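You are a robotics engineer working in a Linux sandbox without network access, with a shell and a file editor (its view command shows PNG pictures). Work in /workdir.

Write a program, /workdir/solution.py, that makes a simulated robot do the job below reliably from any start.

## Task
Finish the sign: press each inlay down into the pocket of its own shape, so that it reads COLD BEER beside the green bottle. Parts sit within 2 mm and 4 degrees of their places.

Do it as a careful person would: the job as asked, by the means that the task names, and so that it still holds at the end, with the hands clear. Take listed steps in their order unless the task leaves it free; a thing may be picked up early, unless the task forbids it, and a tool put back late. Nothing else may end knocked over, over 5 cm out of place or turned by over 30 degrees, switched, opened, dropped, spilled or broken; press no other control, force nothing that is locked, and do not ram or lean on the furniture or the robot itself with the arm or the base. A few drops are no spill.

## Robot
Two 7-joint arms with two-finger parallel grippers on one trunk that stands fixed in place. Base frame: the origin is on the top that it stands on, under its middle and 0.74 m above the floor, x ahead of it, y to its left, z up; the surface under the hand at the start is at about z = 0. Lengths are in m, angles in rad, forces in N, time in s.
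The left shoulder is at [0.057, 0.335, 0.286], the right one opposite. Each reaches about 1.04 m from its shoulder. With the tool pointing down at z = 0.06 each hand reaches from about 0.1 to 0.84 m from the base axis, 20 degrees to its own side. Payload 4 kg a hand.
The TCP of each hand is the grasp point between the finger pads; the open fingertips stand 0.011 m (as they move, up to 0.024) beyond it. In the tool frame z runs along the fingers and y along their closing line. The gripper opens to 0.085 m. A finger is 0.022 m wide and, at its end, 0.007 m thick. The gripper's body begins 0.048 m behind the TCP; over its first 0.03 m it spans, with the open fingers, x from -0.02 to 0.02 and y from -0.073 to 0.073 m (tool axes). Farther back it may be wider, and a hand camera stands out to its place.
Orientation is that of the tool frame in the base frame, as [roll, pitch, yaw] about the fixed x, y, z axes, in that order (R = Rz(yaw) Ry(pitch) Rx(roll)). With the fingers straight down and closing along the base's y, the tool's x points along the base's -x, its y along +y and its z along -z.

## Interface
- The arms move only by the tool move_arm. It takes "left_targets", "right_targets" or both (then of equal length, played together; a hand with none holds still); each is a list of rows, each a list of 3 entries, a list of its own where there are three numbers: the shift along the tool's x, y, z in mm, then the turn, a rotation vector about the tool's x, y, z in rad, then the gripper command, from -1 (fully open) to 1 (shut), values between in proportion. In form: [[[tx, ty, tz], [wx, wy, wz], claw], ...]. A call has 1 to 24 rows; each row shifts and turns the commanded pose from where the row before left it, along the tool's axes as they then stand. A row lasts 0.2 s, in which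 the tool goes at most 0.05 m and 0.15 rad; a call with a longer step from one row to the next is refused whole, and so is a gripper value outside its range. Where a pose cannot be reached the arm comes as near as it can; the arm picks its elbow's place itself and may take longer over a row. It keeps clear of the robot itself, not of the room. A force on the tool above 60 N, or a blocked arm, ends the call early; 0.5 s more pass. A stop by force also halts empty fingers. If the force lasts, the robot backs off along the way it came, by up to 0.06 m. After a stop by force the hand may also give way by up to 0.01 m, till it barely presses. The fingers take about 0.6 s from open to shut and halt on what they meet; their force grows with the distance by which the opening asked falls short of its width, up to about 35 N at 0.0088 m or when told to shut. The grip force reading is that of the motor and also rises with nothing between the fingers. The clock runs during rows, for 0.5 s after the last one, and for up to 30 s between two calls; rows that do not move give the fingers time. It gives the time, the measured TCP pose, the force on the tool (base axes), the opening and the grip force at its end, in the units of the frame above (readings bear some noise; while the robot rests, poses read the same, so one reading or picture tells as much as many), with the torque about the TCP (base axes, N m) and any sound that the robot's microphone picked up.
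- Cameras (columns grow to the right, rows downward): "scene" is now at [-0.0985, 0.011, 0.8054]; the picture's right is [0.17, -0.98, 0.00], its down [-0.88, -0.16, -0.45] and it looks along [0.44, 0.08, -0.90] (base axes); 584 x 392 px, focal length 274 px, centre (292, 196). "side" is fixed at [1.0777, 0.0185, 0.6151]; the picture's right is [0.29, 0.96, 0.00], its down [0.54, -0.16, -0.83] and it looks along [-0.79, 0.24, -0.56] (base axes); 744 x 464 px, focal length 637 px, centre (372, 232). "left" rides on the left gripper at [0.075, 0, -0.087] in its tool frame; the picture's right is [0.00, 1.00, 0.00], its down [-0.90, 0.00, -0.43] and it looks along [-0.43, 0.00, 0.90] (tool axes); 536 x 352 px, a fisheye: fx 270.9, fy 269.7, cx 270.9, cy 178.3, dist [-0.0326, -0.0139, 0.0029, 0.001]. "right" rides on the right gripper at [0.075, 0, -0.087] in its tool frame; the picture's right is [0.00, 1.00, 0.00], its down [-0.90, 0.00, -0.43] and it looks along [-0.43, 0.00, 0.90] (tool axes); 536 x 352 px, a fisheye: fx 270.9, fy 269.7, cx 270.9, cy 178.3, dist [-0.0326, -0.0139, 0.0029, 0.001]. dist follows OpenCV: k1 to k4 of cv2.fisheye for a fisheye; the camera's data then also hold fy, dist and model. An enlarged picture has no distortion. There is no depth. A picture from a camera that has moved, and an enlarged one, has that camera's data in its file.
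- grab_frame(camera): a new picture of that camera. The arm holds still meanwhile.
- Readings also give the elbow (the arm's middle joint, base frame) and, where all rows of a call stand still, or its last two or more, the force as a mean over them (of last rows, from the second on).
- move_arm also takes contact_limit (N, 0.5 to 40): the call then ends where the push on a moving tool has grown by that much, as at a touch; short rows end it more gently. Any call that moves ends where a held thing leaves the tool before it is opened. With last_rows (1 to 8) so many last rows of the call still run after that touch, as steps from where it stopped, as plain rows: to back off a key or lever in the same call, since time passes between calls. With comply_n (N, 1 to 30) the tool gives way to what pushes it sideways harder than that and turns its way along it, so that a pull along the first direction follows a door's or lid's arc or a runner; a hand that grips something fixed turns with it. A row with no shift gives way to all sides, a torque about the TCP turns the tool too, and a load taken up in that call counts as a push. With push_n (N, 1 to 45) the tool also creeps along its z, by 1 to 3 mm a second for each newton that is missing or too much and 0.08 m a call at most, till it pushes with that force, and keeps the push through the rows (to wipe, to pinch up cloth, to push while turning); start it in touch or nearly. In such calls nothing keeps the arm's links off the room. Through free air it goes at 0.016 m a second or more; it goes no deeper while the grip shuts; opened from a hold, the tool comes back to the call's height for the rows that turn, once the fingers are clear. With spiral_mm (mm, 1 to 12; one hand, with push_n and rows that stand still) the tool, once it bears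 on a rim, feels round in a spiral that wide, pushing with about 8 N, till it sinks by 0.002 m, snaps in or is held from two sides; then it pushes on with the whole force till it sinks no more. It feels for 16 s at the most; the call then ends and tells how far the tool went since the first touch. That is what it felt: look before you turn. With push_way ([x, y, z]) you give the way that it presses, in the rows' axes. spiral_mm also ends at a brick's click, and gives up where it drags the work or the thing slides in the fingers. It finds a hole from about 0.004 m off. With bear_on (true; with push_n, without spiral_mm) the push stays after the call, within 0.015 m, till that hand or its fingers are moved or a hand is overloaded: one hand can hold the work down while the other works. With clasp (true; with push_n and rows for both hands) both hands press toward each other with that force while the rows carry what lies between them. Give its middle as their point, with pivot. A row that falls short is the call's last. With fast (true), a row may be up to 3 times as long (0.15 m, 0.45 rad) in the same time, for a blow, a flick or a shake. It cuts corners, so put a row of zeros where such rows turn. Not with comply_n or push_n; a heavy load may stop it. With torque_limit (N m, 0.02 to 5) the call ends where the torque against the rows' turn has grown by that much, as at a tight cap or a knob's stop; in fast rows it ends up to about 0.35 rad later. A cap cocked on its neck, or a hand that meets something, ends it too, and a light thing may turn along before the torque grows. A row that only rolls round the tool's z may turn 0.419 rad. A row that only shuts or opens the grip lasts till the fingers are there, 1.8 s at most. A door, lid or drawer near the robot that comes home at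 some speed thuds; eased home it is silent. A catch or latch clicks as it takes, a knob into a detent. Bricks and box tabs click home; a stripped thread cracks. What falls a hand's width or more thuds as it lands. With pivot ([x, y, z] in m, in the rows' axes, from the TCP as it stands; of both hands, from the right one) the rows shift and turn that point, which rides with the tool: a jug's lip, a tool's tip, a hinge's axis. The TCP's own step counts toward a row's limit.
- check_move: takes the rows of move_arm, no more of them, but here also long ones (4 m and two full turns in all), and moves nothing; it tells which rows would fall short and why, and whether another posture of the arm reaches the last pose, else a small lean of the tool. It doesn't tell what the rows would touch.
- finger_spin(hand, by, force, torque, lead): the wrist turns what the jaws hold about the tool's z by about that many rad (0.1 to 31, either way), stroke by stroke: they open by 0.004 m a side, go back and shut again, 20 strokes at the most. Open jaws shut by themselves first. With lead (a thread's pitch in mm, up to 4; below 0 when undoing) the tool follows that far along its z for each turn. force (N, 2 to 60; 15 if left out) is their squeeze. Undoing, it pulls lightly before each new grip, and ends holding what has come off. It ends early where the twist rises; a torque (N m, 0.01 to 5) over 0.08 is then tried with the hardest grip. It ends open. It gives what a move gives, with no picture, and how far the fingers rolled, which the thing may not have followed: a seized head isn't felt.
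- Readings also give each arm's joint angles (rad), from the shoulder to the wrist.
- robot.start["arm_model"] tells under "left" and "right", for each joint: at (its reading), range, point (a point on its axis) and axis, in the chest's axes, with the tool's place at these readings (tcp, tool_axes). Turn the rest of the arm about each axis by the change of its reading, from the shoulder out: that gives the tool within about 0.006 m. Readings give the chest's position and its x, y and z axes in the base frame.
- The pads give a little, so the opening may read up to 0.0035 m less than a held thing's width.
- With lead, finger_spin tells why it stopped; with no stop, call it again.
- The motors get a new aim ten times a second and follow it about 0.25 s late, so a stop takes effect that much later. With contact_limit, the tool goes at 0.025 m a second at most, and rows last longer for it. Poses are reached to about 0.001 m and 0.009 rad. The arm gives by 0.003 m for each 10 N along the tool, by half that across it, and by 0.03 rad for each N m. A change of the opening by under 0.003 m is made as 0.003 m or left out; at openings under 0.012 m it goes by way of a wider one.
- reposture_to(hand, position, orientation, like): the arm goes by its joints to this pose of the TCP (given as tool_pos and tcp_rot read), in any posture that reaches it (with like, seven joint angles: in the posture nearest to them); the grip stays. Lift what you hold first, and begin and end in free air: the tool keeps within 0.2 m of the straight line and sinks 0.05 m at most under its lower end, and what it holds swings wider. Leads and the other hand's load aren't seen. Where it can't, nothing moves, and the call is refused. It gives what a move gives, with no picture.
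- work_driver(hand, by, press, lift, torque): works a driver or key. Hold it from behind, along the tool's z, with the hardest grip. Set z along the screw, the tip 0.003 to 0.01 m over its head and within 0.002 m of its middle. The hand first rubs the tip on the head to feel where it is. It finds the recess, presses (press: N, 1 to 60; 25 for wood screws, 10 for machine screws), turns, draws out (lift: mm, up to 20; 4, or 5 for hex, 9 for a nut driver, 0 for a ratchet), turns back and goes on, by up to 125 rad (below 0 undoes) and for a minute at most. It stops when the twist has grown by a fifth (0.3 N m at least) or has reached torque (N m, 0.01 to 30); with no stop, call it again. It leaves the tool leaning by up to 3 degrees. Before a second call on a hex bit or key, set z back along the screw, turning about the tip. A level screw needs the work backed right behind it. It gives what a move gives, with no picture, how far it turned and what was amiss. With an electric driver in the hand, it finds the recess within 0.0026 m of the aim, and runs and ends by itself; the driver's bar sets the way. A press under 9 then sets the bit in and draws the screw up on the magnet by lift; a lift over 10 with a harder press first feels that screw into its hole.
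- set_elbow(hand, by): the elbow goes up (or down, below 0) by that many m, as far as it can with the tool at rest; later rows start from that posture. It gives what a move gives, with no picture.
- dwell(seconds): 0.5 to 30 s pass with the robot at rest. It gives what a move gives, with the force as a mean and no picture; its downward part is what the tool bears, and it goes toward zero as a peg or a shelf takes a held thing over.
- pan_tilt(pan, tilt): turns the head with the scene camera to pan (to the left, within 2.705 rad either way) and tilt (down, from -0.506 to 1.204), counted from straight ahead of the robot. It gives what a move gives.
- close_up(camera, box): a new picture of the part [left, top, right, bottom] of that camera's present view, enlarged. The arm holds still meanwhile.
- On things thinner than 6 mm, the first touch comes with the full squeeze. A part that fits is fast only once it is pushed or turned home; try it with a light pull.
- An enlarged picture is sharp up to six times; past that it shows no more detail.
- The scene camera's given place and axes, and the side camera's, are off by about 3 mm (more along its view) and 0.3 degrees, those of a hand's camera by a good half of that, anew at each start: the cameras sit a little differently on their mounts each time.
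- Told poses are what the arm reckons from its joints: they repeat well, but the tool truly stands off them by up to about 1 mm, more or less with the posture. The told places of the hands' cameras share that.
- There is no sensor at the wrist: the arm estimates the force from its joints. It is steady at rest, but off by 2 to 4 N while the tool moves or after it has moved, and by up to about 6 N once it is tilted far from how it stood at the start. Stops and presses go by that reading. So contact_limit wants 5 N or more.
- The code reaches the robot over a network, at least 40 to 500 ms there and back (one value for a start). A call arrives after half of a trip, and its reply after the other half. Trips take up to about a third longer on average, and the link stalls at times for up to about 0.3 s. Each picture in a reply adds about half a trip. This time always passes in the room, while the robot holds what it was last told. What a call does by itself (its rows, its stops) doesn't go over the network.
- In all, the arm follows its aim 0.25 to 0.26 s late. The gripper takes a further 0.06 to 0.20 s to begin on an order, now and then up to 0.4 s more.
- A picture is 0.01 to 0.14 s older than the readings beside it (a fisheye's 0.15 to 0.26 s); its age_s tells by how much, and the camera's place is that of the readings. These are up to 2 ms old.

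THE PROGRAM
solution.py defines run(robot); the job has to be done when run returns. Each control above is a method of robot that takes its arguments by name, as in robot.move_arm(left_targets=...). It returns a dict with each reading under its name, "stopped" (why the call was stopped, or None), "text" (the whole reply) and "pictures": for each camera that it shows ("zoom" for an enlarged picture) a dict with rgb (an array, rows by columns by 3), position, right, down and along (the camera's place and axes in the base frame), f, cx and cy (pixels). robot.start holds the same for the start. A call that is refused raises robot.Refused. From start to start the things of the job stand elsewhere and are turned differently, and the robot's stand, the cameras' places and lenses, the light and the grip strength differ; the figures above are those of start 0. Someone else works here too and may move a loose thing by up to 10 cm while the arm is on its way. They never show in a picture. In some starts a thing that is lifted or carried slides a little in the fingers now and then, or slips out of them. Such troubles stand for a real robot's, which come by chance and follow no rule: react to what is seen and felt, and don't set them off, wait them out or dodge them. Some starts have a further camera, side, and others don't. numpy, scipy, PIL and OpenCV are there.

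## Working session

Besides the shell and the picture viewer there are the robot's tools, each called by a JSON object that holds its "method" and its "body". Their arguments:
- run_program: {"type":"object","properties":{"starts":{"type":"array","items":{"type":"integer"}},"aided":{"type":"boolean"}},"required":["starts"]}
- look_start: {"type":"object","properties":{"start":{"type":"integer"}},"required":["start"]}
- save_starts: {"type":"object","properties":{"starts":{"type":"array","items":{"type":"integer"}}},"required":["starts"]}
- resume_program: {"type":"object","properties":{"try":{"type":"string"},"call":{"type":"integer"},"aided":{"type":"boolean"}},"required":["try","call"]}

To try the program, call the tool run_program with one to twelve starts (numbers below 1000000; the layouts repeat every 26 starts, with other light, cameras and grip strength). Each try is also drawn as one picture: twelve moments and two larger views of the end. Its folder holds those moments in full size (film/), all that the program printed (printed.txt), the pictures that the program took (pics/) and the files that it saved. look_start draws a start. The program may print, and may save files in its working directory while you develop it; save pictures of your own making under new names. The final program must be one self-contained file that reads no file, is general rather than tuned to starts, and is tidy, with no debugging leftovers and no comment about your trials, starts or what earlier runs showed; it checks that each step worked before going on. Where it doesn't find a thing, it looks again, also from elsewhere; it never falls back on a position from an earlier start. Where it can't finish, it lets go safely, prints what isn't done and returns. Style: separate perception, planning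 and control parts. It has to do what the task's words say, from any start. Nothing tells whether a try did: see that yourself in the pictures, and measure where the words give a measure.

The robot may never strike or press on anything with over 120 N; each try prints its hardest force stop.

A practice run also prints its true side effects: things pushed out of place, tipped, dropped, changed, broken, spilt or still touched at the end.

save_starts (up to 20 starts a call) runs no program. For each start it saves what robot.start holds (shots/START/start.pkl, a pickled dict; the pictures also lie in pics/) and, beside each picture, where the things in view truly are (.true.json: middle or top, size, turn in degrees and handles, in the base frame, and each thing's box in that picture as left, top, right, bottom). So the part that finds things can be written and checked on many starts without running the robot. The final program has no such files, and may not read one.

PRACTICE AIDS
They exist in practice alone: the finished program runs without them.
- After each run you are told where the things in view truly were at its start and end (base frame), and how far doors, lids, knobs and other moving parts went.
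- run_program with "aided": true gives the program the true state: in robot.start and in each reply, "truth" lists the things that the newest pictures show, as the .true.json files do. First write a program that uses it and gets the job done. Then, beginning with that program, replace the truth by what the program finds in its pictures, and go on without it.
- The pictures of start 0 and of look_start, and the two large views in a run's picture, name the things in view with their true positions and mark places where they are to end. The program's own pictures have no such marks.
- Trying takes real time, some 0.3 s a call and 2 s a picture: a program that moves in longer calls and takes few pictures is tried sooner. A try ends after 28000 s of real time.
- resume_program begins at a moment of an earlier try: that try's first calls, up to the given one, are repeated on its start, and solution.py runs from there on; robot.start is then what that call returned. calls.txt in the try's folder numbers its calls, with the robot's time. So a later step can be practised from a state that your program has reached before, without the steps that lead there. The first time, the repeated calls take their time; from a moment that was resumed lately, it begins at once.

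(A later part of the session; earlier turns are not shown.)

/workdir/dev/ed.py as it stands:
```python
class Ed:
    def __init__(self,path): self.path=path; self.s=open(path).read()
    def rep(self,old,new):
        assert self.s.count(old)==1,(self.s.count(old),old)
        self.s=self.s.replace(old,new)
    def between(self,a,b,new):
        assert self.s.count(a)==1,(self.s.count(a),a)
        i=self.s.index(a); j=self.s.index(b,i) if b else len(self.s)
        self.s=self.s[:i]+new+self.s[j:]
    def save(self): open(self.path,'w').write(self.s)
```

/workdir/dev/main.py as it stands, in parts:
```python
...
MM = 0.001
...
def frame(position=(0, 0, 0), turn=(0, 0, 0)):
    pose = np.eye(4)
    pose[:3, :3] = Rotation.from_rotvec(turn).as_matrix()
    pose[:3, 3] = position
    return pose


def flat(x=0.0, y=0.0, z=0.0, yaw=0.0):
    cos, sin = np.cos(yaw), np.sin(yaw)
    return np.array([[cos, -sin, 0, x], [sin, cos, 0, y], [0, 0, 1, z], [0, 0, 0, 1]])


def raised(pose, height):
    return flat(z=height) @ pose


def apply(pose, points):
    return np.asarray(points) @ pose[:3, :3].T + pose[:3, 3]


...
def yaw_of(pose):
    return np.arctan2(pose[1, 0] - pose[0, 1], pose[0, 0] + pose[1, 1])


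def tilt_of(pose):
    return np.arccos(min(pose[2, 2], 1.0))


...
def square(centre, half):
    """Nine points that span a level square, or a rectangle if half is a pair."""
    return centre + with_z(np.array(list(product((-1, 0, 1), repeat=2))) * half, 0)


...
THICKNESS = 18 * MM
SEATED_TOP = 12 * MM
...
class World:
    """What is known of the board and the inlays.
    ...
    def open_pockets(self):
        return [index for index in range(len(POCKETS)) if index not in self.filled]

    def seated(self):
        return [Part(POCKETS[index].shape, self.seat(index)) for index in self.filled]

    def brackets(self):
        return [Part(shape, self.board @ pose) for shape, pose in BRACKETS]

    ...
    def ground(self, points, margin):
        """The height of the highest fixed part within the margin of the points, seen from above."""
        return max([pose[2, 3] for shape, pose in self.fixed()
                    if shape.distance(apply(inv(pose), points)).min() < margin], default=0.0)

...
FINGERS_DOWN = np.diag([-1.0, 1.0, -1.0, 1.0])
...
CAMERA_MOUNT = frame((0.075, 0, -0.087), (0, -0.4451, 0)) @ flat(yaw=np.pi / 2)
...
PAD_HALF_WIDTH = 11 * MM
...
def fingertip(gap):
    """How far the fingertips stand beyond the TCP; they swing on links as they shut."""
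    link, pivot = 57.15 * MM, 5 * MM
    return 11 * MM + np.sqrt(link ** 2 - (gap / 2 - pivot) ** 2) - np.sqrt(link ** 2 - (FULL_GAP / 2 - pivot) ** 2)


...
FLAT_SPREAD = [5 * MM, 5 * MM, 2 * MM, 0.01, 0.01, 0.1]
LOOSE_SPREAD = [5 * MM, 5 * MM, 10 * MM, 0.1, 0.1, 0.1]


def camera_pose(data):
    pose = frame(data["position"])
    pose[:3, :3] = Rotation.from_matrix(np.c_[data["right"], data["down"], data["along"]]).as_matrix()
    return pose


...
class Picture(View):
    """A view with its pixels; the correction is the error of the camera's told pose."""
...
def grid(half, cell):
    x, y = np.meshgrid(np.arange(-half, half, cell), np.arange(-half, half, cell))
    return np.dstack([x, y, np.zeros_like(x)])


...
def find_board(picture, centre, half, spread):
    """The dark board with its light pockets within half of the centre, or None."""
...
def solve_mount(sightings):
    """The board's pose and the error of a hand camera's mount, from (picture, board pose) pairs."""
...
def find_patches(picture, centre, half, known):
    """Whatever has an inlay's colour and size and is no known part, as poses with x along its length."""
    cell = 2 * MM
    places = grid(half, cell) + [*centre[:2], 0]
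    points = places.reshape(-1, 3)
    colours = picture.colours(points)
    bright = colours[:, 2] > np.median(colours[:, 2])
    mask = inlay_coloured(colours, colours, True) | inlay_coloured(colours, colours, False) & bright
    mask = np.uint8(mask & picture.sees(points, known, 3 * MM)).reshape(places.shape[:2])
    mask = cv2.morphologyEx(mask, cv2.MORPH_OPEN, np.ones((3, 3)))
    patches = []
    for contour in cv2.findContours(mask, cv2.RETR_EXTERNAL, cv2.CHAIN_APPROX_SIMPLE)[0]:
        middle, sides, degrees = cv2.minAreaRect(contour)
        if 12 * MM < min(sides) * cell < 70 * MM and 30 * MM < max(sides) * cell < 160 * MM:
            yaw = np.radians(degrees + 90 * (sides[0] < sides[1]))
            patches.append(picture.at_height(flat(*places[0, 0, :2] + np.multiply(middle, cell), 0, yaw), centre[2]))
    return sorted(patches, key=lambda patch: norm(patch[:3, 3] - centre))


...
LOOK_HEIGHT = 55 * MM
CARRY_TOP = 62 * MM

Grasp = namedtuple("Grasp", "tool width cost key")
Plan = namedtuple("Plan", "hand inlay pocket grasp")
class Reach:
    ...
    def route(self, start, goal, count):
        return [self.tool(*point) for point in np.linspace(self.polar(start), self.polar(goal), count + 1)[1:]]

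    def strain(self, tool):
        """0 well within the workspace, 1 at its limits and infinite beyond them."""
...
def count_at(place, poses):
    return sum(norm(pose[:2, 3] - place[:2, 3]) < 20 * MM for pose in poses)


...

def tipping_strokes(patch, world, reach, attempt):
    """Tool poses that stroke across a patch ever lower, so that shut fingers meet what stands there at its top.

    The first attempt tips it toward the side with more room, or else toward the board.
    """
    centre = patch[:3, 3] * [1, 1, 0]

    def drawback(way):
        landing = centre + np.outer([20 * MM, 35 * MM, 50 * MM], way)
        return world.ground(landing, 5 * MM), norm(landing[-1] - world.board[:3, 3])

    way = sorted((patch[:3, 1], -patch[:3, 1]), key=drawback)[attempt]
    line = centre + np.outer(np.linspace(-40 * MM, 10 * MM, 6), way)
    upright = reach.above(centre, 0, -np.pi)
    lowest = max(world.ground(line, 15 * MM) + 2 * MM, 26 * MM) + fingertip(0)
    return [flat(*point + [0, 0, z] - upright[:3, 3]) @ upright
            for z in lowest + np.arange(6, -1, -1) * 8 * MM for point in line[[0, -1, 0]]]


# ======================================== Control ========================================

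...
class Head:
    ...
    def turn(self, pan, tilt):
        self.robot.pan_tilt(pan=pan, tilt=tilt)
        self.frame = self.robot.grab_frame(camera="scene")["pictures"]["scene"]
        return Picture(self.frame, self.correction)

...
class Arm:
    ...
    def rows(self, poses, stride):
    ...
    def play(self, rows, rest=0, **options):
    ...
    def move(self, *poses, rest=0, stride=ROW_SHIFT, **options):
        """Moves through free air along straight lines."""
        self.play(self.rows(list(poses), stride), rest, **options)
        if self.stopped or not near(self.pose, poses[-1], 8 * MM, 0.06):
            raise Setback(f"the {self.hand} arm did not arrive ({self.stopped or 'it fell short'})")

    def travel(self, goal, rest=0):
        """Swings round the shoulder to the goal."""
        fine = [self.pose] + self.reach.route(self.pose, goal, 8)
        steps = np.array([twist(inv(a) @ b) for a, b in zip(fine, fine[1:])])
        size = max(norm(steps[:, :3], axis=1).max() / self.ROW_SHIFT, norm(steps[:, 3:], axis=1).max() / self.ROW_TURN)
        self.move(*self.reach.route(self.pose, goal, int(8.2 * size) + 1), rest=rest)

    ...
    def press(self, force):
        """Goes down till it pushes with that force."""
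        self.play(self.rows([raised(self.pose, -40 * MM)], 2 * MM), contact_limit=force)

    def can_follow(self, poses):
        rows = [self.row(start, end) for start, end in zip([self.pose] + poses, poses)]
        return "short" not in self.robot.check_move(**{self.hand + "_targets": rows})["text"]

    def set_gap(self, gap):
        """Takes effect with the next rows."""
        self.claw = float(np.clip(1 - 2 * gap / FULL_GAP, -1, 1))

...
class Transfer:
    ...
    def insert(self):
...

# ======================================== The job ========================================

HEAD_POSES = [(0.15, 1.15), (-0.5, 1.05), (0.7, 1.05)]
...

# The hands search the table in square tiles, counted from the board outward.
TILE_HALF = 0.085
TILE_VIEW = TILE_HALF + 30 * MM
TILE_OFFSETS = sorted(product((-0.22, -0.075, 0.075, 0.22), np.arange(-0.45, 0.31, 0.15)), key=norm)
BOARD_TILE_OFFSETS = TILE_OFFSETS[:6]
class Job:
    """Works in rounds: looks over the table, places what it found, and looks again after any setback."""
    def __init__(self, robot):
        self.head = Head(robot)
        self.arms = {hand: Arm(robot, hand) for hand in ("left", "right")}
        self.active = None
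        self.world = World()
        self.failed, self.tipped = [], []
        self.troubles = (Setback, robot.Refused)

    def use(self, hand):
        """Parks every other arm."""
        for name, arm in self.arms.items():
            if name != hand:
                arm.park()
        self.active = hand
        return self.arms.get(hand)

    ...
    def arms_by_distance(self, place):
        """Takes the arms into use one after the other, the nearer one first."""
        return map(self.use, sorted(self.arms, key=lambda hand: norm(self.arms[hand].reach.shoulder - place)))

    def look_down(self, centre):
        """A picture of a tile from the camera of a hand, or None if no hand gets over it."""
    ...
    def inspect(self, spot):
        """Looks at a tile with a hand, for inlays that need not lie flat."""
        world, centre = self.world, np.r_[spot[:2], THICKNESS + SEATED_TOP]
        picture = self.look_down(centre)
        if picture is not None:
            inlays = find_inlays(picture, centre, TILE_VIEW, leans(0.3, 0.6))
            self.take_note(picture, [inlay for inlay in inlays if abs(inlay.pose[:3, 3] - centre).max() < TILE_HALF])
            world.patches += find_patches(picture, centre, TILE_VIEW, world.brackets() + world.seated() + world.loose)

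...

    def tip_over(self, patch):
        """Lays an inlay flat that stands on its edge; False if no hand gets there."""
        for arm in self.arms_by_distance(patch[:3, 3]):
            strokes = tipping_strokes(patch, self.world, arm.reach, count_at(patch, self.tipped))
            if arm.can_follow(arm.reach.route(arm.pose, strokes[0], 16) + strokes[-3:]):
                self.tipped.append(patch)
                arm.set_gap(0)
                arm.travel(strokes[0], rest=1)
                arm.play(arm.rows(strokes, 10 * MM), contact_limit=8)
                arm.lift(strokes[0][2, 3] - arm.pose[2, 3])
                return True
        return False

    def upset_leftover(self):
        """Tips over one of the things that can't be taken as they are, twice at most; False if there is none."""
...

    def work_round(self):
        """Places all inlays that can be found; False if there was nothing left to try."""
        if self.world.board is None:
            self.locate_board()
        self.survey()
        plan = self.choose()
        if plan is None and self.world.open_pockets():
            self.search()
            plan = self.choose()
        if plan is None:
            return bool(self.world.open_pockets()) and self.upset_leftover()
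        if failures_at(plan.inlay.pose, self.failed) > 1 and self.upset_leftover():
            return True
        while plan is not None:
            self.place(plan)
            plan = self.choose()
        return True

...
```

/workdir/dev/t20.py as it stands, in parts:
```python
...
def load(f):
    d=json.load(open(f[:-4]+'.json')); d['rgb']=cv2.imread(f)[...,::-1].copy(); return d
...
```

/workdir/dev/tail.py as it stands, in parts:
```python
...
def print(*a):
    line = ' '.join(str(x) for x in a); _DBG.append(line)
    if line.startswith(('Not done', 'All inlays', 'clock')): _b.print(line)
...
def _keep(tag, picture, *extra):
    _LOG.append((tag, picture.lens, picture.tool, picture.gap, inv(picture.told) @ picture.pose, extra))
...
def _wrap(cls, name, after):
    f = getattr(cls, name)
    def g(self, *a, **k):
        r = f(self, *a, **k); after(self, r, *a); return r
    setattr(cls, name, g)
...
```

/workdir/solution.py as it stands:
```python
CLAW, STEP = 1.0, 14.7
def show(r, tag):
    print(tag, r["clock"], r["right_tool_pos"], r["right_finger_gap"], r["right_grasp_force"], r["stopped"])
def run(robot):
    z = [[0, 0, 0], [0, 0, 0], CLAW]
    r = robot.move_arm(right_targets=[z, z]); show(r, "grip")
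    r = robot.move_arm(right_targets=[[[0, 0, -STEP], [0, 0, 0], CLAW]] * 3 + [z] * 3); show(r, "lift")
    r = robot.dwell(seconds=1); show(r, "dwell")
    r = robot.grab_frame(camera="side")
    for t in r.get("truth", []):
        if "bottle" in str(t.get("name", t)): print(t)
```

```bash
cd /workdir && grep -n close_up runs/025_start40/calls.txt | sed -n 37,40p && cat > dev/resume_tail.py <<'E'

# ---- resume harness ----
class _Proxy:
    def __init__(self, robot):
        self._r = robot
        s = dict(robot.start)
        s['pictures'] = {h: robot.grab_frame(camera=h)['pictures'][h] for h in ('left', 'right')}
        s['arm_model'] = {h: {'point': [[0.057, y, 0], [0.057, y, 0.0]]} for h, y in (('left', .335), ('right', -.335))}
        self.start = s
    def __getattr__(self, k): return getattr(self._r, k)
_run2 = run
_init = World.__init__
def _winit(self):
    _init(self); self.pressed = set(PRESSED)
World.__init__ = _winit
def run(robot): _run2(_Proxy(robot))
E
cat >> dev/tail.py <<'E'
_find_patches = find_patches
def find_patches(picture, centre, half, known):
    found = _find_patches(picture, centre, half, known)
    _keep('patch', picture, centre, half, [(s.name, p) for s, p in known], found)
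    if found: print('   patches #%d' % (len(_LOG) - 1), [(*(p[:2, 3] / MM).round().astype(int).tolist(), round(np.degrees(yaw_of(p)))) for p in found])
    return found
_wrap(Job, 'tip_over', lambda s, r, p: print('TIP', s.active, (p[:2, 3] / MM).round(), r))
E
(cat dev/main.py dev/tail.py dev/resume_tail.py; echo "PRESSED=[0,1,2,3,4,5,6]") > solution.py; python3 -c "import solution"; python3 - <<'E'
import pickle,glob
f=sorted(glob.glob('/workdir/shots/*/start.pkl'))[0]
s=pickle.load(open(f,'rb')); print(s['arm_model']['left']['point'][:2], s['arm_model']['right']['point'][:2], s['chest position'])
E
```

```text
188:188 398.2 s close_up
191:191 401.6 s close_up
201:201 421.0 s close_up
205:205 437.6 s close_up
[[0.06, 0.33, -0.1283], [0.0574, 0.3347, 0.0]] [[0.06, -0.33, -0.1283], [0.0639, -0.3337, 0.0]] [-0.0001, -0.0, 0.2858]
```

{"method": "resume_program", "body": {"try": "025_start40", "call": 200}}

```text
start 40: the program ran to its end; ended at 913 s after 124 calls; force stops 0; side effects: none; picture: runs/029_start40/film.png
truly, at the start (base frame, m): letter-c inlay middle [0.509, 0.219, 0.009], turned 167.0 degrees; letter-o inlay middle [0.184, -0.113, 0.009], turned -64.0 degrees; letter-l inlay middle [0.501, 0.311, 0.009], turned -42.0 degrees; letter-d inlay middle [0.342, -0.143, 0.009], turned 24.0 degrees; letter-b inlay middle [0.4, 0.331, 0.009], turned 33.0 degrees; letter-e inlay middle [0.457, -0.029, 0.009], turned 61.0 degrees; letter-e inlay middle [0.448, 0.054, 0.009], turned -151.0 degrees; letter-r inlay middle [0.378, -0.067, 0.009], turned 20.0 degrees; bottle-shaped inlay middle [0.249, 0.34, 0.009], turned -131.0 degrees; sign board middle [0.285, 0.13, 0.009], turned 90.0 degrees
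truly, at the end (base frame, m): letter-c inlay middle [0.25, 0.025, 0.021], turned 90.0 degrees; letter-o inlay middle [0.25, 0.077, 0.021], turned -90.0 degrees; letter-l inlay middle [0.249, 0.129, 0.021], turned 90.0 degrees; letter-d inlay middle [0.25, 0.182, 0.021], turned 90.0 degrees; letter-b inlay middle [0.321, 0.025, 0.021], turned 90.0 degrees; letter-e inlay middle [0.321, 0.077, 0.021], turned 90.0 degrees; letter-e inlay middle [0.322, 0.129, 0.021], turned 90.0 degrees; letter-r inlay middle [0.378, -0.067, 0.009], turned 20.0 degrees; bottle-shaped inlay middle [0.27, 0.307, 0.022], turned 67.0 degrees; handle hoop middle [0.185, -0.448, 0.041], turned 0.0 degrees
Not done: C, O, L, D, B, E, E, R, bottle
clock 912.5 cpu 204
```

```bash
cd /workdir && cut -c1-260 runs/029_start40/debug.txt | head -50
```

```text
the left camera does not find the board
the left camera does not find the board
the left camera does not find the board
the left camera does not find the board
the left camera does not find the board
the left camera does not find the board
the left camera does not find the board
the left camera does not find the board
the left camera does not find the board
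the left camera does not find the board
Not done: C, O, L, D, B, E, E, R, bottle
clock 912.5 cpu 204
```

```bash
cd /workdir && cat > dev/calib_of.py <<'E'
import sys,glob,json,cv2,numpy as np
sys.path.insert(0,'dev')
from main import *
def load(f):
    d=json.load(open(f[:-4]+'.json')); d['rgb']=cv2.imread(f)[...,::-1].copy(); return d
run=sys.argv[1]
z=sorted(glob.glob(f'runs/{run}/pics/*_zoom.png')); sc=sorted(glob.glob(f'runs/{run}/pics/*_scene.png'))[1]
ov=Picture(load(sc),np.eye(4)); rough=find_board(ov,(0.35,0,THICKNESS),0.6,[0.01,0.01,1e-4,1e-4,1e-4,0.05])
corr={}
for h,fs in (('left',z[:2]),('right',z[2:4])):
    s=[]
    for f in fs:
        d=load(f); p=Picture(d,np.eye(4),camera_pose(d)@inv(CAMERA_MOUNT),0.085)
        s.append((p,find_board(p,rough[:3,3],0.17,[0.01,0.01,0.005,0.01,0.01,0.05])))
    board,corr[h]=solve_mount(s)
corr['head']=inv(ov.told)@board@inv(rough)@ov.pose; corr['board']=board
print('CAL =',{k:v.tolist() for k,v in corr.items()})
E
cat >> dev/resume_tail.py <<'E'
def _locate(self):
    self.use(None); self.head.turn(*HEAD_POSES[0])
    for h, a in self.arms.items(): a.correction = np.array(CAL[h])
    self.head.correction = np.array(CAL['head']); self.world.board = np.array(CAL['board'])
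Job.locate_board = _locate
E
python3 dev/calib_of.py 025_start40 > dev/cal40.py && (cat dev/main.py dev/tail.py dev/resume_tail.py dev/cal40.py; echo "PRESSED=[0,1,2,3,4,5,6]") > solution.py; python3 -c "import solution"
```

```text
(no output)
```

{"method": "resume_program", "body": {"try": "025_start40", "call": 200}}

```text
start 40: the program ran to its end; ended at 1055 s after 200 calls; force stops 0; side effects: none; picture: runs/030_start40/film.png
truly, at the start (base frame, m): letter-c inlay middle [0.509, 0.219, 0.009], turned 167.0 degrees; letter-o inlay middle [0.184, -0.113, 0.009], turned -64.0 degrees; letter-l inlay middle [0.501, 0.311, 0.009], turned -42.0 degrees; letter-d inlay middle [0.342, -0.143, 0.009], turned 24.0 degrees; letter-b inlay middle [0.4, 0.331, 0.009], turned 33.0 degrees; letter-e inlay middle [0.457, -0.029, 0.009], turned 61.0 degrees; letter-e inlay middle [0.448, 0.054, 0.009], turned -151.0 degrees; letter-r inlay middle [0.378, -0.067, 0.009], turned 20.0 degrees; bottle-shaped inlay middle [0.249, 0.34, 0.009], turned -131.0 degrees; sign board middle [0.285, 0.13, 0.009], turned 90.0 degrees
truly, at the end (base frame, m): letter-c inlay middle [0.25, 0.025, 0.021], turned 90.0 degrees; letter-o inlay middle [0.25, 0.077, 0.021], turned -90.0 degrees; letter-l inlay middle [0.249, 0.129, 0.021], turned 90.0 degrees; letter-d inlay middle [0.25, 0.182, 0.021], turned 90.0 degrees; letter-b inlay middle [0.321, 0.025, 0.021], turned 90.0 degrees; letter-e inlay middle [0.321, 0.077, 0.021], turned 90.0 degrees; letter-e inlay middle [0.322, 0.129, 0.021], turned 90.0 degrees; letter-r inlay middle [0.322, 0.181, 0.021], turned 90.0 degrees; bottle-shaped inlay middle [0.285, 0.235, 0.021], turned 90.0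 degrees; handle hoop middle [0.185, -0.448, 0.041], turned 0.0 degrees
All inlays are in their pockets.
clock 1054.7 cpu 252
```

```bash
cd /workdir && cut -c1-220 runs/030_start40/debug.txt | head -90
```

```text
   found #0 [('E', 328, 131, 19, 90, 0.0), ('E', 328, 79, 18, 90, 0.0), ('B', 328, 26, 19, 90, 0.0), ('D', 255, 184, 19, 89, 0.0), ('R', 379, -65, 18, 20, 0.0), ('O', 256, 79, 19, 90, 0.0), ('C', 256, 27, 19, 90, 0.0), (
   INSPECT #1 [210. 130.  30.] [('D', 251, 180, 31, 90, 0.0), ('O', 251, 76, 30, 90, 0.01), ('L', 250, 128, 31, 90, 0.0)]
   INSPECT #3 [360. 130.  30.] [('E', 322, 76, 30, 90, 0.0), ('E', 322, 128, 30, 90, 0.01), ('L', 251, 128, 31, 90, 0.0), ('B', 322, 24, 30, 90, 0.0), ('O', 251, 76, 30, -90, 0.0)]
   INSPECT #5 [210. 280.  30.] [('bottle', 276, 305, 34, 156, 0.08), ('D', 250, 180, 30, 90, 0.01)]
PLAN t=471 left ('bottle', 0, 0) cost 0.0 at [276. 305.  34.] tilt 0.08 room 11.5
   found #7 []
the bottle is not where it was seen
   found #8 [('E', 328, 131, 19, 90, 0.0), ('E', 328, 79, 18, 90, 0.0), ('B', 328, 26, 19, 90, 0.0), ('D', 255, 184, 19, 90, 0.0), ('R', 379, -65, 18, 20, 0.0), ('O', 256, 79, 19, 90, 0.0), ('C', 256, 27, 19, 90, 0.0), (
   INSPECT #9 [210. 130.  30.] [('D', 250, 180, 31, 90, 0.0), ('O', 250, 76, 30, 90, 0.01), ('L', 250, 128, 31, 90, 0.01)]
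   INSPECT #11 [360. 130.  30.] [('E', 323, 128, 30, 90, 0.01), ('E', 322, 76, 30, 90, 0.0), ('L', 251, 128, 31, 90, 0.0), ('B', 322, 24, 30, 90, 0.0), ('O', 251, 76, 30, -90, 0.0)]
   INSPECT #13 [210. 280.  30.] [('bottle', 276, 304, 34, 157, 0.09), ('D', 251, 180, 29, 90, 0.01)]
PLAN t=534 left ('bottle', 0, 3.141592653589793) cost 0.0 at [276. 304.  34.] tilt 0.09 room 11.5
   found #15 []
the bottle is not where it was seen
   found #16 [('E', 328, 131, 19, 90, 0.0), ('E', 328, 79, 18, 90, 0.0), ('B', 328, 26, 19, 90, 0.0), ('D', 255, 184, 19, 90, 0.0), ('R', 379, -65, 18, 20, 0.0), ('O', 256, 79, 19, 90, 0.0), ('C', 256, 27, 19, 90, 0.0), 
   INSPECT #17 [210. 130.  30.] [('D', 251, 180, 30, 90, 0.01), ('O', 251, 76, 30, 90, 0.01), ('L', 250, 128, 31, 90, 0.0)]
   INSPECT #19 [360. 130.  30.] [('E', 322, 76, 30, 90, 0.01), ('E', 322, 128, 30, 90, 0.01), ('L', 251, 128, 31, 90, 0.01), ('B', 322, 24, 30, 90, 0.0), ('O', 251, 76, 30, -90, 0.0)]
   INSPECT #21 [210. 280.  30.] [('bottle', 276, 304, 34, 156, 0.08), ('D', 251, 180, 30, 90, 0.01)]
PLAN t=603 left ('R', 0, 0) cost 1.2 at [379. -65.  18.] tilt 0.00 room 11.5
   fit R [ 0.  -0.  -0.   0.1  0.2 -0. ] sup 1.00 #24
   fit R [-1.5 -0.9 -0.1 -4.1  0.7  5.7] sup 0.99 #25
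   pocket R [-1.9 -1.7 -0.  -0.5  0.9  1.1] sup 0.91 #26
   fit R [0.  0.  0.1 0.5 1.8 0.2] sup 1.00 #27
   lined [ 0.2 -0.5 19.5 -1.5 -2.3  0.6] held [ 0.9 -0.9 -0.4  2.6  1.5 -6.4]
   press 10 [ 0.2 -0.3 12.1 -1.5 -3.3 -1.4] F [0.4, 0.8, 0.9] gap 0.0479
   press 20 [ 0.1 -0.3 12.  -1.5 -3.3 -1.4] F [0.1, 1.9, -0.1] gap 0.0479
   fit R [-0.  -0.2  0.3  2.8  1.4  0.4] sup 1.00 #28
PLAN t=652 right ('bottle', 0, 0) cost 1.2 at [276. 304.  34.] tilt 0.08 room 11.5
   found #29 []
the bottle is not where it was seen
   found #30 [('E', 328, 131, 19, 90, 0.0), ('E', 328, 79, 18, 90, 0.0), ('B', 328, 26, 19, 90, 0.0), ('R', 328, 184, 19, 90, 0.0), ('D', 255, 184, 19, 90, 0.0), ('O', 256, 79, 18, 90, 0.0), ('C', 256, 27, 19, 90, 0.0), 
   INSPECT #31 [210. 130.  30.] [('D', 251, 180, 30, 90, 0.0), ('O', 251, 76, 30, 90, 0.01), ('L', 250, 128, 31, 90, 0.0)]
   INSPECT #33 [360. 130.  30.] [('E', 322, 76, 30, 90, 0.0), ('E', 323, 128, 30, 90, 0.01), ('R', 323, 180, 32, 90, 0.01), ('L', 250, 128, 31, 90, 0.0), ('B', 322, 24, 30, 90, 0.0), ('O', 251, 76, 30, -90, 0.0)]
   INSPECT #35 [210. 280.  30.] [('bottle', 276, 305, 34, 157, 0.09), ('D', 250, 180, 30, 90, 0.01)]
PLAN t=715 left ('bottle', 1, 0) cost 1.5 at [276. 305.  34.] tilt 0.09 room 11.5
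   patches #37 [(275, 308, 63), (201, 397, 180)]
   check: left hand would fall short: row 14, 15, 16, 17 (row 14: joint 4 at its end (1 is at the shoulder); short by 0.005 m and 0.0 rad; no clear posture reaches the last pose from here; it does with the tool turned by
   no route left
TIP right [275. 308.] True
   found #38 [('E', 328, 131, 19, 90, 0.0), ('E', 328, 79, 18, 90, 0.0), ('B', 328, 26, 19, 90, 0.0), ('R', 328, 184, 19, 90, 0.0), ('D', 255, 184, 19, 89, 0.0), ('O', 256, 79, 19, 90, 0.0), ('C', 256, 27, 19, 90, 0.0), 
   INSPECT #39 [303. 303.  30.] [('bottle', 304, 298, 33, 163, 0.18)]
PLAN t=810 right ('bottle', 2, 0) cost 3.0 at [304. 298.  33.] tilt 0.18 room 11.5
   found #41 []
the bottle is not where it was seen
   found #42 [('E', 328, 131, 19, 90, 0.0), ('E', 328, 79, 18, 90, 0.0), ('B', 328, 26, 19, 90, 0.0), ('R', 328, 184, 19, 90, 0.0), ('D', 255, 184, 19, 89, 0.0), ('O', 256, 79, 19, 90, 0.0), ('C', 256, 27, 19, 91, 0.0), 
   INSPECT #43 [210. 130.  30.] [('D', 251, 181, 31, 90, 0.01), ('O', 251, 77, 30, 90, 0.01), ('L', 250, 128, 30, 90, 0.0), ('C', 251, 24, 30, 90, 0.0)]
   INSPECT #45 [360. 130.  30.] [('E', 322, 76, 30, 90, 0.0), ('E', 322, 128, 30, 90, 0.01), ('R', 323, 179, 32, 90, 0.01), ('L', 250, 128, 31, 91, 0.01), ('B', 322, 24, 30, 90, 0.0), ('O', 251, 76, 31, -90, 0.0)]
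   INSPECT #47 [210. 280.  30.] [('D', 251, 181, 30, 90, 0.01)]
   patches #48 [(302, 298, 72)]
   INSPECT #49 [360. 280.  30.] [('bottle', 305, 297, 33, 163, 0.08), ('R', 323, 180, 31, 90, 0.0)]
PLAN t=863 left ('bottle', 1, 0) cost 1.5 at [305. 297.  33.] tilt 0.08 room 11.5
   found #51 []
the bottle is not where it was seen
   found #52 [('E', 328, 131, 19, 90, 0.0), ('E', 328, 79, 18, 90, 0.0), ('B', 328, 26, 19, 90, 0.0), ('R', 328, 184, 19, 90, 0.0), ('D', 255, 184, 19, 90, 0.0), ('O', 256, 79, 19, 90, 0.0), ('C', 256, 27, 19, 91, 0.0), 
   INSPECT #53 [303. 303.  30.] [('bottle', 304, 297, 33, 163, 0.19)]
PLAN t=896 right ('bottle', 1, 0) cost 2.7 at [304. 297.  33.] tilt 0.19 room 11.5
   patches #55 [(302, 297, 72)]
TIP left [302. 297.] True
   found #56 [('E', 328, 131, 19, 90, 0.0), ('E', 328, 79, 18, 90, 0.0), ('B', 328, 26, 19, 90, 0.0), ('R', 328, 184, 19, 90, 0.0), ('D', 255, 184, 19, 90, 0.0), ('bottle', 267, 310, 18, 157, 0.0), ('O', 256, 79, 19, 90,
   INSPECT #57 [267. 310.  30.] [('bottle', 267, 313, 28, 154, 0.18)]
   patches #58 [(199, 400, 180)]
PLAN t=949 left ('bottle', 1, 3.141592653589793) cost 1.5 at [267. 313.  28.] tilt 0.18 room 11.5
   patches #59 [(277, 322, 60), (197, 403, 180)]
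   check: left hand would fall short: row 18 (row 18: joint 4 at its end (1 is at the shoulder); short by 0.024 m and 0.0 rad; another posture of the arm reaches the last pose)
   no route left
TIP right [277. 322.] True
   found #60 [('E', 328, 79, 18, 90, 0.0), ('E', 328, 131, 19, 90, 0.0), ('B', 328, 26, 19, 90, 0.0), ('bottle', 258, 316, 18, 149, 0.0), ('R', 328, 184, 19, 90, 0.0), ('D', 255, 184, 19, 90, 0.0), ('O', 256, 79, 19, 90,
   INSPECT #61 [258. 316.  30.] [('bottle', 259, 318, 27, 147, 0.16)]
   patches #62 [(195, 404, 180)]
PLAN t=1014 left ('bottle', 1, 3.141592653589793) cost 1.5 at [259. 318.  27.] tilt 0.16 room 11.5
   fit bottle [ 0.  -0.  -0.   0.8  1.4  0. ] sup 1.00 #64
   fit bottle [-1.6 -1.4  0.6 -2.9  0.9 -0.7] sup 0.96 #65
   pocket bottle [-1.6 -1.5 -0.   0.8 -0.2 -0.2] sup 0.95 #66
   fit bottle [ 0.1 -0.  -0.1 -3.5 -0.6  0.2] sup 0.92 #67
   lined [-0.1  0.3 19.5  4.9  1.1  3.1] held [-1.9 -1.4 -0.5  0.3 -3.3  0.4]
   press 10 [-0.4  0.2 12.1 -0.1 -4.1 -0.9] F [0.5, 1.0, 0.0] gap 0.0338
   press 20 [-0.4 -0.2 11.7 -2.1 -3.1  1.1] F [1.6, 0.5, -1.0] gap 0.0338
   fit bottle [-0.3  0.3 -0.5 -3.9 -5.7  4. ] sup 1.00 #68
   found #69 [('E', 328, 131, 19, 90, 0.0), ('E', 328, 79, 18, 90, 0.0), ('B', 328, 26, 19, 90, 0.0), ('bottle', 291, 238, 18, 90, 0.0), ('R', 328, 184, 19, 90, 0.0), ('D', 255, 184, 19, 89, 0.0), ('O', 256, 79, 18, 90, 
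All inlays are in their pockets.
clock 1054.7 cpu 252
```

```bash
cd /workdir/dev && python3 - <<'E'
from ed import Ed
e=Ed('main.py')
e.between('def tipping_strokes(','# ======================================== Control','''def tippings(patch, world):
    """Ways to lay down an inlay that stands on its edge, first toward more room and then toward the board.

    Each is a tool pose that takes it by its faces, and one that holds it up, leaning past its balance.
    """
    foot = flat(*patch[:2, 3], 0, yaw_of(patch))
    between_fingers = apply(foot, square([0, 0, 0], (PAD_HALF_WIDTH, TIPPING_GAP / 2)))
    tips = max(world.ground(between_fingers, 10 * MM), THICKNESS) + 2 * MM

    def drawback(side):
        landing = apply(foot, square([0, side * 35 * MM, 0], 15 * MM))
        return world.ground(landing, 5 * MM), norm(landing.mean(axis=0) - world.board[:3, 3])

    for side, flip in product(sorted((1, -1), key=drawback), (0, np.pi)):
        tool = flat(z=tips + fingertip(THICKNESS), yaw=flip) @ FINGERS_DOWN
        yield foot @ tool, foot @ frame((0, 0, 20 * MM), (-side * TIPPING_LEAN, 0, 0)) @ tool


''')
e.rep('''CARRY_TOP = 62 * MM
''','''CARRY_TOP = 62 * MM
TIPPING_GAP, TIPPING_LEAN = 50 * MM, 0.65
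''')
e.rep('''# ======================================== The job''','''def tip_over(arm, grip, leaning):
    """Takes an inlay that stands on its edge, sets it down leaning and lets it sink onto its face."""
    arm.set_gap(TIPPING_GAP)
    arm.travel(raised(grip, LOOK_HEIGHT), rest=1)
    arm.play(arm.rows([grip], 10 * MM), contact_limit=8)
    arm.grip(0)
    on_edge = abs(arm.gap - THICKNESS) < 4 * MM
    if on_edge:
        arm.play(arm.rows([raised(arm.pose, 20 * MM), leaning], 15 * MM))
        arm.press(8)
    arm.grip(arm.gap + 10 * MM)
    arm.move(arm.pose @ flat(z=-LOOK_HEIGHT), stride=10 * MM)
    return on_edge


# ======================================== The job''')
e.rep('self.failed, self.tipped = [], []','self.failed, self.pinched = [], []')
e.between('    def tip_over(self, patch):','    def work_round','''    def lay_down(self, patch):
        """Whether a patch was an inlay on its edge that a hand could tip over."""
        ways = list(tippings(patch, self.world))
        for arm in self.arms_by_distance(patch[:3, 3]):
            for grip, leaning in ways[::-1] if count_at(patch, self.pinched) else ways:
                there = arm.reach.route(arm.pose, raised(grip, LOOK_HEIGHT), 16)
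                if arm.reach.strain(grip) <= 1 and arm.can_follow(there + [grip, leaning]):
                    self.pinched.append(patch)
                    return tip_over(arm, grip, leaning)
        return False

    def lay_down_leftover(self):
        """Goes through what could not be taken, till it has laid down an inlay; False if none is on its edge."""
        world = self.world
        for place in [inlay.pose for inlay in world.loose] + world.patches:
            centre = np.r_[place[:2, 3], THICKNESS + SEATED_TOP]
            picture = self.look_down(centre)
            if picture is not None:
                for patch in find_patches(picture, centre, world.brackets() + world.seated())[:1]:
                    if count_at(patch, self.pinched) < 2 and self.lay_down(patch):
                        self.failed = []
                        return True
        return False

''')
e.rep('bool(self.world.open_pockets()) and self.upset_leftover()','bool(self.world.open_pockets()) and self.lay_down_leftover()')
e.rep('> 1 and self.upset_leftover()','> 1 and self.lay_down_leftover()')
e.rep('find_patches(picture, centre, TILE_VIEW, world.brackets() + world.seated() + world.loose)','find_patches(picture, centre, world.brackets() + world.seated() + world.loose)')
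e.rep('''def find_patches(picture, centre, half, known):
    """Whatever has an inlay's colour and size and is no known part, as poses with x along its length."""
    cell = 2 * MM
    places = grid(half, cell) + [*centre[:2], 0]''','''def find_patches(picture, centre, known):
    """What has an inlay's colour and size in a tile and is no known part, as poses with x along its length."""
    cell = 2 * MM
    places = grid(TILE_VIEW, cell) + [*centre[:2], 0]''')
e.rep('''    return sorted(patches, key=lambda patch: norm(patch[:3, 3] - centre))
''','''    return sorted((patch for patch in patches if in_tile(patch, centre)), key=lambda patch: norm(patch[:3, 3] - centre))
''')
e.rep('''def find_patches(picture, centre, known):''','''def in_tile(pose, centre):
    return abs(pose[:2, 3] - centre[:2]).max() < TILE_HALF


def find_patches(picture, centre, known):''')
e.rep('[inlay for inlay in inlays if abs(inlay.pose[:3, 3] - centre).max() < TILE_HALF]','[inlay for inlay in inlays if in_tile(inlay.pose, centre)]')
e.rep('''# The hands search the table in square tiles, counted from the board outward.
TILE_HALF = 0.085
TILE_VIEW = TILE_HALF + 30 * MM
''','''# Where the hands search the table, counted from the board outward.
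''')
e.rep('''LOOSE_SPREAD = [5 * MM, 5 * MM, 10 * MM, 0.1, 0.1, 0.1]
''','''LOOSE_SPREAD = [5 * MM, 5 * MM, 10 * MM, 0.1, 0.1, 0.1]

# A hand looks at the table in square tiles: half the side of one, and of the picture that it takes of it.
TILE_HALF, TILE_VIEW = 85 * MM, 115 * MM
''')
e.save()
e=Ed('tail.py')
e.rep('''def find_patches(picture, centre, half, known):
    found = _find_patches(picture, centre, half, known)
    _keep('patch', picture, centre, half,''','''def find_patches(picture, centre, known):
    found = _find_patches(picture, centre, known)
    _keep('patch', picture, centre,''')
e.rep("_wrap(Job, 'tip_over',","_wrap(Job, 'lay_down',")
e.save()
E
cd /workdir; (cat dev/main.py dev/tail.py dev/resume_tail.py dev/cal40.py; echo "PRESSED=[0,1,2,3,4,5,6]") > solution.py; python3 -c "import solution"
```

```text
(no output)
```

{"method": "resume_program", "body": {"try": "025_start40", "call": 200}}

```text
start 40: the program ran to its end; ended at 913 s after 192 calls; force stops 0; side effects: none; picture: runs/031_start40/film.png
truly, at the start (base frame, m): letter-c inlay middle [0.509, 0.219, 0.009], turned 167.0 degrees; letter-o inlay middle [0.184, -0.113, 0.009], turned -64.0 degrees; letter-l inlay middle [0.501, 0.311, 0.009], turned -42.0 degrees; letter-d inlay middle [0.342, -0.143, 0.009], turned 24.0 degrees; letter-b inlay middle [0.4, 0.331, 0.009], turned 33.0 degrees; letter-e inlay middle [0.457, -0.029, 0.009], turned 61.0 degrees; letter-e inlay middle [0.448, 0.054, 0.009], turned -151.0 degrees; letter-r inlay middle [0.378, -0.067, 0.009], turned 20.0 degrees; bottle-shaped inlay middle [0.249, 0.34, 0.009], turned -131.0 degrees; sign board middle [0.285, 0.13, 0.009], turned 90.0 degrees
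truly, at the end (base frame, m): letter-c inlay middle [0.25, 0.025, 0.021], turned 90.0 degrees; letter-o inlay middle [0.25, 0.077, 0.021], turned -90.0 degrees; letter-l inlay middle [0.249, 0.129, 0.021], turned 90.0 degrees; letter-d inlay middle [0.25, 0.182, 0.021], turned 90.0 degrees; letter-b inlay middle [0.321, 0.025, 0.021], turned 90.0 degrees; letter-e inlay middle [0.321, 0.077, 0.021], turned 90.0 degrees; letter-e inlay middle [0.322, 0.129, 0.021], turned 90.0 degrees; letter-r inlay middle [0.322, 0.181, 0.021], turned 90.0 degrees; bottle-shaped inlay middle [0.279, 0.3, 0.022], turned 95.0 degrees; handle hoop middle [0.185, -0.448, 0.041], turned 0.0 degrees
Not done: bottle
clock 912.8 cpu 183
```

```bash
cd /workdir && grep -v "found #.*'E'\|INSPECT.*'O'" runs/031_start40/debug.txt | cut -c1-260 | sed -n 18,70p
```

```text
   fit R [-0.5  0.1  0.4  2.1  0.8  1.7] sup 1.00 #28
PLAN t=581 right ('bottle', 0, 0) cost 1.2 at [276. 304.  34.] tilt 0.08 room 11.5
   found #29 []
the bottle is not where it was seen
   INSPECT #35 [210. 280.  30.] [('bottle', 276, 305, 34, 156, 0.08), ('D', 251, 180, 30, 90, 0.01)]
PLAN t=626 left ('bottle', 1, 0) cost 1.5 at [276. 305.  34.] tilt 0.08 room 11.5
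   patches #37 [(274, 308, 63)]
   check: right hand would fall short: row 18 (row 18: the arm would meet the other arm; short by 0.013 m and 0.297 rad; no clear posture reaches the last pose from here; it does with the tool turned by [0.436, 0.209, 0.227] rad about the base axes)
   no route right
TIP right [274. 308.] True
   INSPECT #39 [275. 309.  30.] [('bottle', 275, 301, 27, 161, 0.07)]
PLAN t=685 right ('bottle', 0, 0) cost 0.0 at [275. 301.  27.] tilt 0.07 room 11.5
   found #41 []
the bottle is not where it was seen
   INSPECT #47 [210. 280.  30.] [('bottle', 274, 302, 25, 164, 0.24), ('D', 251, 180, 30, 90, 0.01)]
PLAN t=734 left ('bottle', 0, 0) cost 0.0 at [274. 302.  25.] tilt 0.24 room 11.5
   found #49 []
the bottle is not where it was seen
   INSPECT #55 [210. 280.  30.] [('bottle', 274, 301, 25, 165, 0.29), ('D', 251, 180, 30, 90, 0.01)]
PLAN t=783 left ('bottle', 0, 3.141592653589793) cost 0.0 at [274. 301.  25.] tilt 0.29 room 11.5
   patches #57 [(277, 302, 69)]
TIP right [277. 302.] True
   INSPECT #59 [284. 304.  30.] [('bottle', 284, 299, 33, 168, 0.09)]
PLAN t=842 right ('bottle', 0, 0) cost 1.2 at [284. 299.  33.] tilt 0.09 room 11.5
   found #61 []
the bottle is not where it was seen
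   INSPECT #63 [283. 304.  30.] [('bottle', 284, 299, 32, 168, 0.08)]
PLAN t=870 left ('bottle', 0, 0) cost 1.2 at [284. 299.  32.] tilt 0.08 room 11.5
   found #65 []
the bottle is not where it was seen
   INSPECT #67 [283. 304.  30.] [('bottle', 284, 299, 32, 168, 0.09)]
PLAN t=897 left ('bottle', 0, 3.141592653589793) cost 1.2 at [284. 299.  32.] tilt 0.09 room 11.5
   patches #69 [(282, 298, 75)]
   found #70 []
the bottle is not where it was seen
Not done: bottle
clock 912.8 cpu 183
```

```bash
cd /workdir && cat > dev/show.py <<'E'
import sys,pickle,cv2,numpy as np
L=pickle.load(open(f'runs/{sys.argv[1]}/log.pkl','rb'))
ims=[]
for i in map(int,sys.argv[2:]):
    im=L[i][1]['rgb'][...,::-1]; h=330; im=cv2.resize(im,(int(im.shape[1]*h/im.shape[0]),h)); cv2.putText(im,str(i),(5,20),0,0.7,(0,255,255),2); ims.append(im)
rows=[np.hstack(ims[i:i+4]) for i in range(0,len(ims),4)]
w=max(r.shape[1] for r in rows)
cv2.imwrite('m1.png',np.vstack([np.pad(r,((0,0),(0,w-r.shape[1]),(0,0))) for r in rows]))
E
python3 dev/show.py 031_start40 37 39 41 49 57 59 61 65
```

```text
(no output)
```

View /workdir/m1.png

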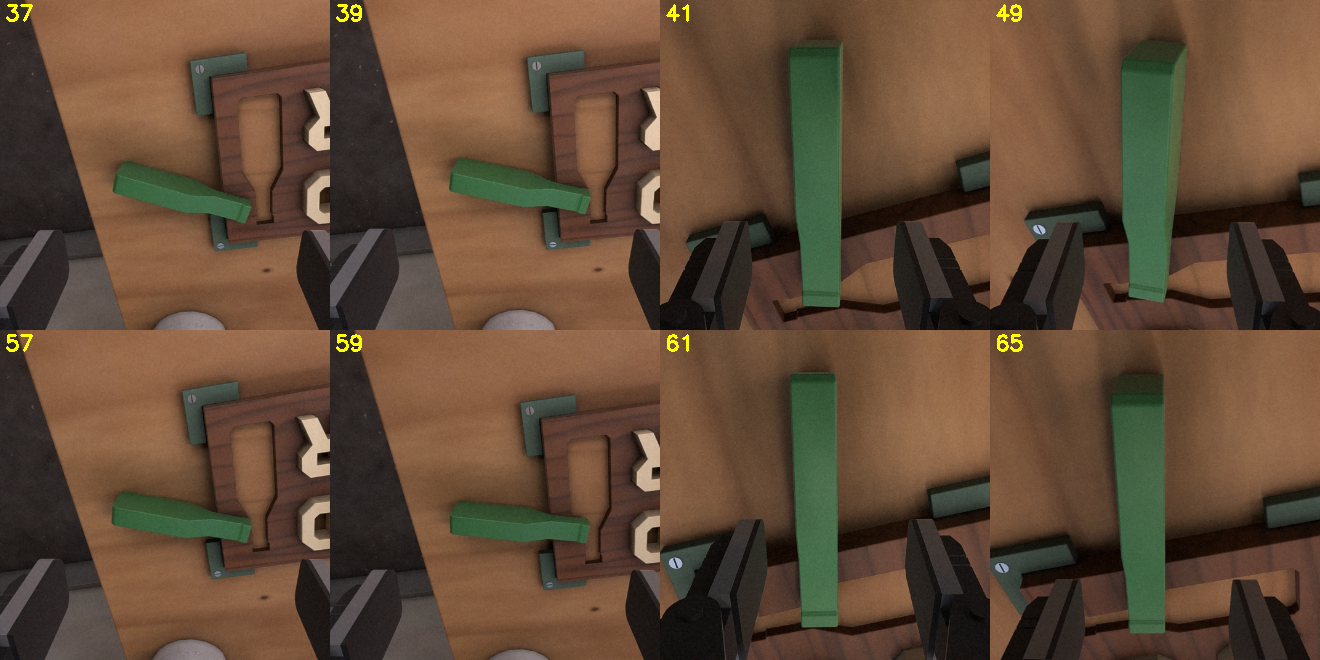

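```bash
cd /workdir/dev && python3 - <<'E'
from ed import Ed
e=Ed('main.py')
e.between('def tip_over(arm, grip, leaning):','# ======================================== The job','''def tip_over(arm, grip, leaning):
    """Takes an inlay that stands on its edge, sets it down leaning and nudges it onto its face."""
    arm.set_gap(TIPPING_GAP)
    arm.travel(raised(grip, LOOK_HEIGHT), rest=1)
    arm.play(arm.rows([grip], 10 * MM), contact_limit=8)
    arm.grip(0)
    on_edge = abs(arm.gap - THICKNESS) < 4 * MM
    if on_edge:
        arm.play(arm.rows([raised(arm.pose, 20 * MM), leaning], 15 * MM))
        arm.press(8)
    arm.grip(arm.gap + 8 * MM)
    nudged = flat(*arm.pose[:2, 2] * -40 * MM) @ arm.pose
    arm.play(arm.rows([nudged], 5 * MM), contact_limit=8)
    arm.move(arm.pose @ flat(z=-LOOK_HEIGHT), stride=10 * MM)
    return on_edge


''')
e.rep('50 * MM, 0.65','50 * MM, 0.7')
e.save()
E
cd /workdir; grep -n "move_arm\|check_move" runs/031_start40/calls.txt | head -0; cat >> dev/tail.py <<'E'
_tip = tip_over
def tip_over(arm, grip, leaning):
    play = arm.play
    def loud(*a, **k):
        play(*a, **k); print('      tip', (arm.pose[:3, 3] / MM).round(1), 'lean %.2f' % tilt_of(arm.pose @ FINGERS_DOWN), 'gap', arm.gap, arm.reply[arm.hand + '_contact_force'], (arm.stopped or '')[:70])
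    arm.play = loud
    try: return _tip(arm, grip, leaning)
    finally: del arm.play
E
(cat dev/main.py dev/tail.py dev/resume_tail.py dev/cal40.py; echo "PRESSED=[0,1,2,3,4,5,6]") > solution.py; python3 -c "import solution"
```

```text
(no output)
```

{"method": "resume_program", "body": {"try": "025_start40", "call": 200}}

```text
start 40: the program ran to its end; ended at 682 s after 113 calls; force stops 0; side effects: none; picture: runs/032_start40/film.png
truly, at the start (base frame, m): letter-c inlay middle [0.509, 0.219, 0.009], turned 167.0 degrees; letter-o inlay middle [0.184, -0.113, 0.009], turned -64.0 degrees; letter-l inlay middle [0.501, 0.311, 0.009], turned -42.0 degrees; letter-d inlay middle [0.342, -0.143, 0.009], turned 24.0 degrees; letter-b inlay middle [0.4, 0.331, 0.009], turned 33.0 degrees; letter-e inlay middle [0.457, -0.029, 0.009], turned 61.0 degrees; letter-e inlay middle [0.448, 0.054, 0.009], turned -151.0 degrees; letter-r inlay middle [0.378, -0.067, 0.009], turned 20.0 degrees; bottle-shaped inlay middle [0.249, 0.34, 0.009], turned -131.0 degrees; sign board middle [0.285, 0.13, 0.009], turned 90.0 degrees
truly, at the end (base frame, m): letter-c inlay middle [0.25, 0.025, 0.021], turned 90.0 degrees; letter-o inlay middle [0.249, 0.077, 0.021], turned -90.0 degrees; letter-l inlay middle [0.249, 0.129, 0.021], turned 90.0 degrees; letter-d inlay middle [0.25, 0.182, 0.021], turned 90.0 degrees; letter-b inlay middle [0.321, 0.025, 0.021], turned 90.0 degrees; letter-e inlay middle [0.321, 0.077, 0.021], turned 90.0 degrees; letter-e inlay middle [0.322, 0.129, 0.021], turned 90.0 degrees; letter-r inlay middle [0.322, 0.181, 0.021], turned 90.0 degrees; bottle-shaped inlay middle [0.285, 0.236, 0.021], turned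 -90.0 degrees; handle hoop middle [0.185, -0.448, 0.041], turned 0.0 degrees
All inlays are in their pockets.
clock 681.1 cpu 96
```

```bash
cd /workdir && grep -v "found #.*'E'\|INSPECT.*'O'" runs/032_start40/debug.txt | cut -c1-200 | sed -n 22,70p
```

```text
   no route right
      tip [274.5 309.   97.8] lean 0.00 gap 0.0505 [0.0, -1.3, 0.1] 
      tip [275.2 308.8  45.1] lean 0.00 gap 0.0505 [-0.6, -1.0, -0.1] 
      tip [275.1 308.9  45.3] lean 0.00 gap 0.0179 [-0.6, 0.0, 0.8] 
      tip [301.2 296.4  54.5] lean 0.70 gap 0.0179 [1.0, 0.1, -1.0] 
      tip [300.9 296.3  44.3] lean 0.70 gap 0.0179 [-0.2, -0.1, 1.1] stopped in row 9 (right hand): the force on the tool changed by as muc
      tip [300.9 296.2  44. ] lean 0.70 gap 0.0255 [0.0, 0.0, -0.5] 
      tip [324.1 284.8  45. ] lean 0.70 gap 0.0255 [-0.1, 0.5, -0.4] 
      tip [355.7 268.5  86.3] lean 0.70 gap 0.0255 [-0.2, -0.4, -0.1] 
TIP right [275. 309.] True
   INSPECT #31 [298. 293.  30.] [('bottle', 298, 297, 29, 154, 0.21)]
PLAN t=640 left ('bottle', 0, 0) cost 0.0 at [298. 297.  29.] tilt 0.21 room 11.5
   fit bottle [-0.  -0.   0.  -0.  -0.2 -0. ] sup 0.98 #34
   fit bottle [-1.1 -1.6  0.1 -2.7  0.9  0.8] sup 0.88 #35
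   pocket bottle [-1.3 -1.5 -0.4  0.1 -0.1  1. ] sup 0.98 #36
   fit bottle [-0.1 -0.3 -0.   0.6  0.8  0.6] sup 0.88 #37
   lined [ 0.1 -0.1 19.8 -0.7 -6.8 -1.9] held [ 1.3  1.2  0.4 -1.7  2.6 -1.4]
   press 10 [ 0.1  0.1 11.9  2.3 -6.8 -1.9] F [-0.1, 2.1, 1.2] gap 0.0338
   press 20 [ 0.   0.  11.6 -2.7 -6.8 -1.9] F [0.4, 1.0, 0.5] gap 0.0338
   fit bottle [-0.   0.5 -0.5  5.3 -3.6 -1.5] sup 1.00 #38
All inlays are in their pockets.
clock 681.1 cpu 96
```

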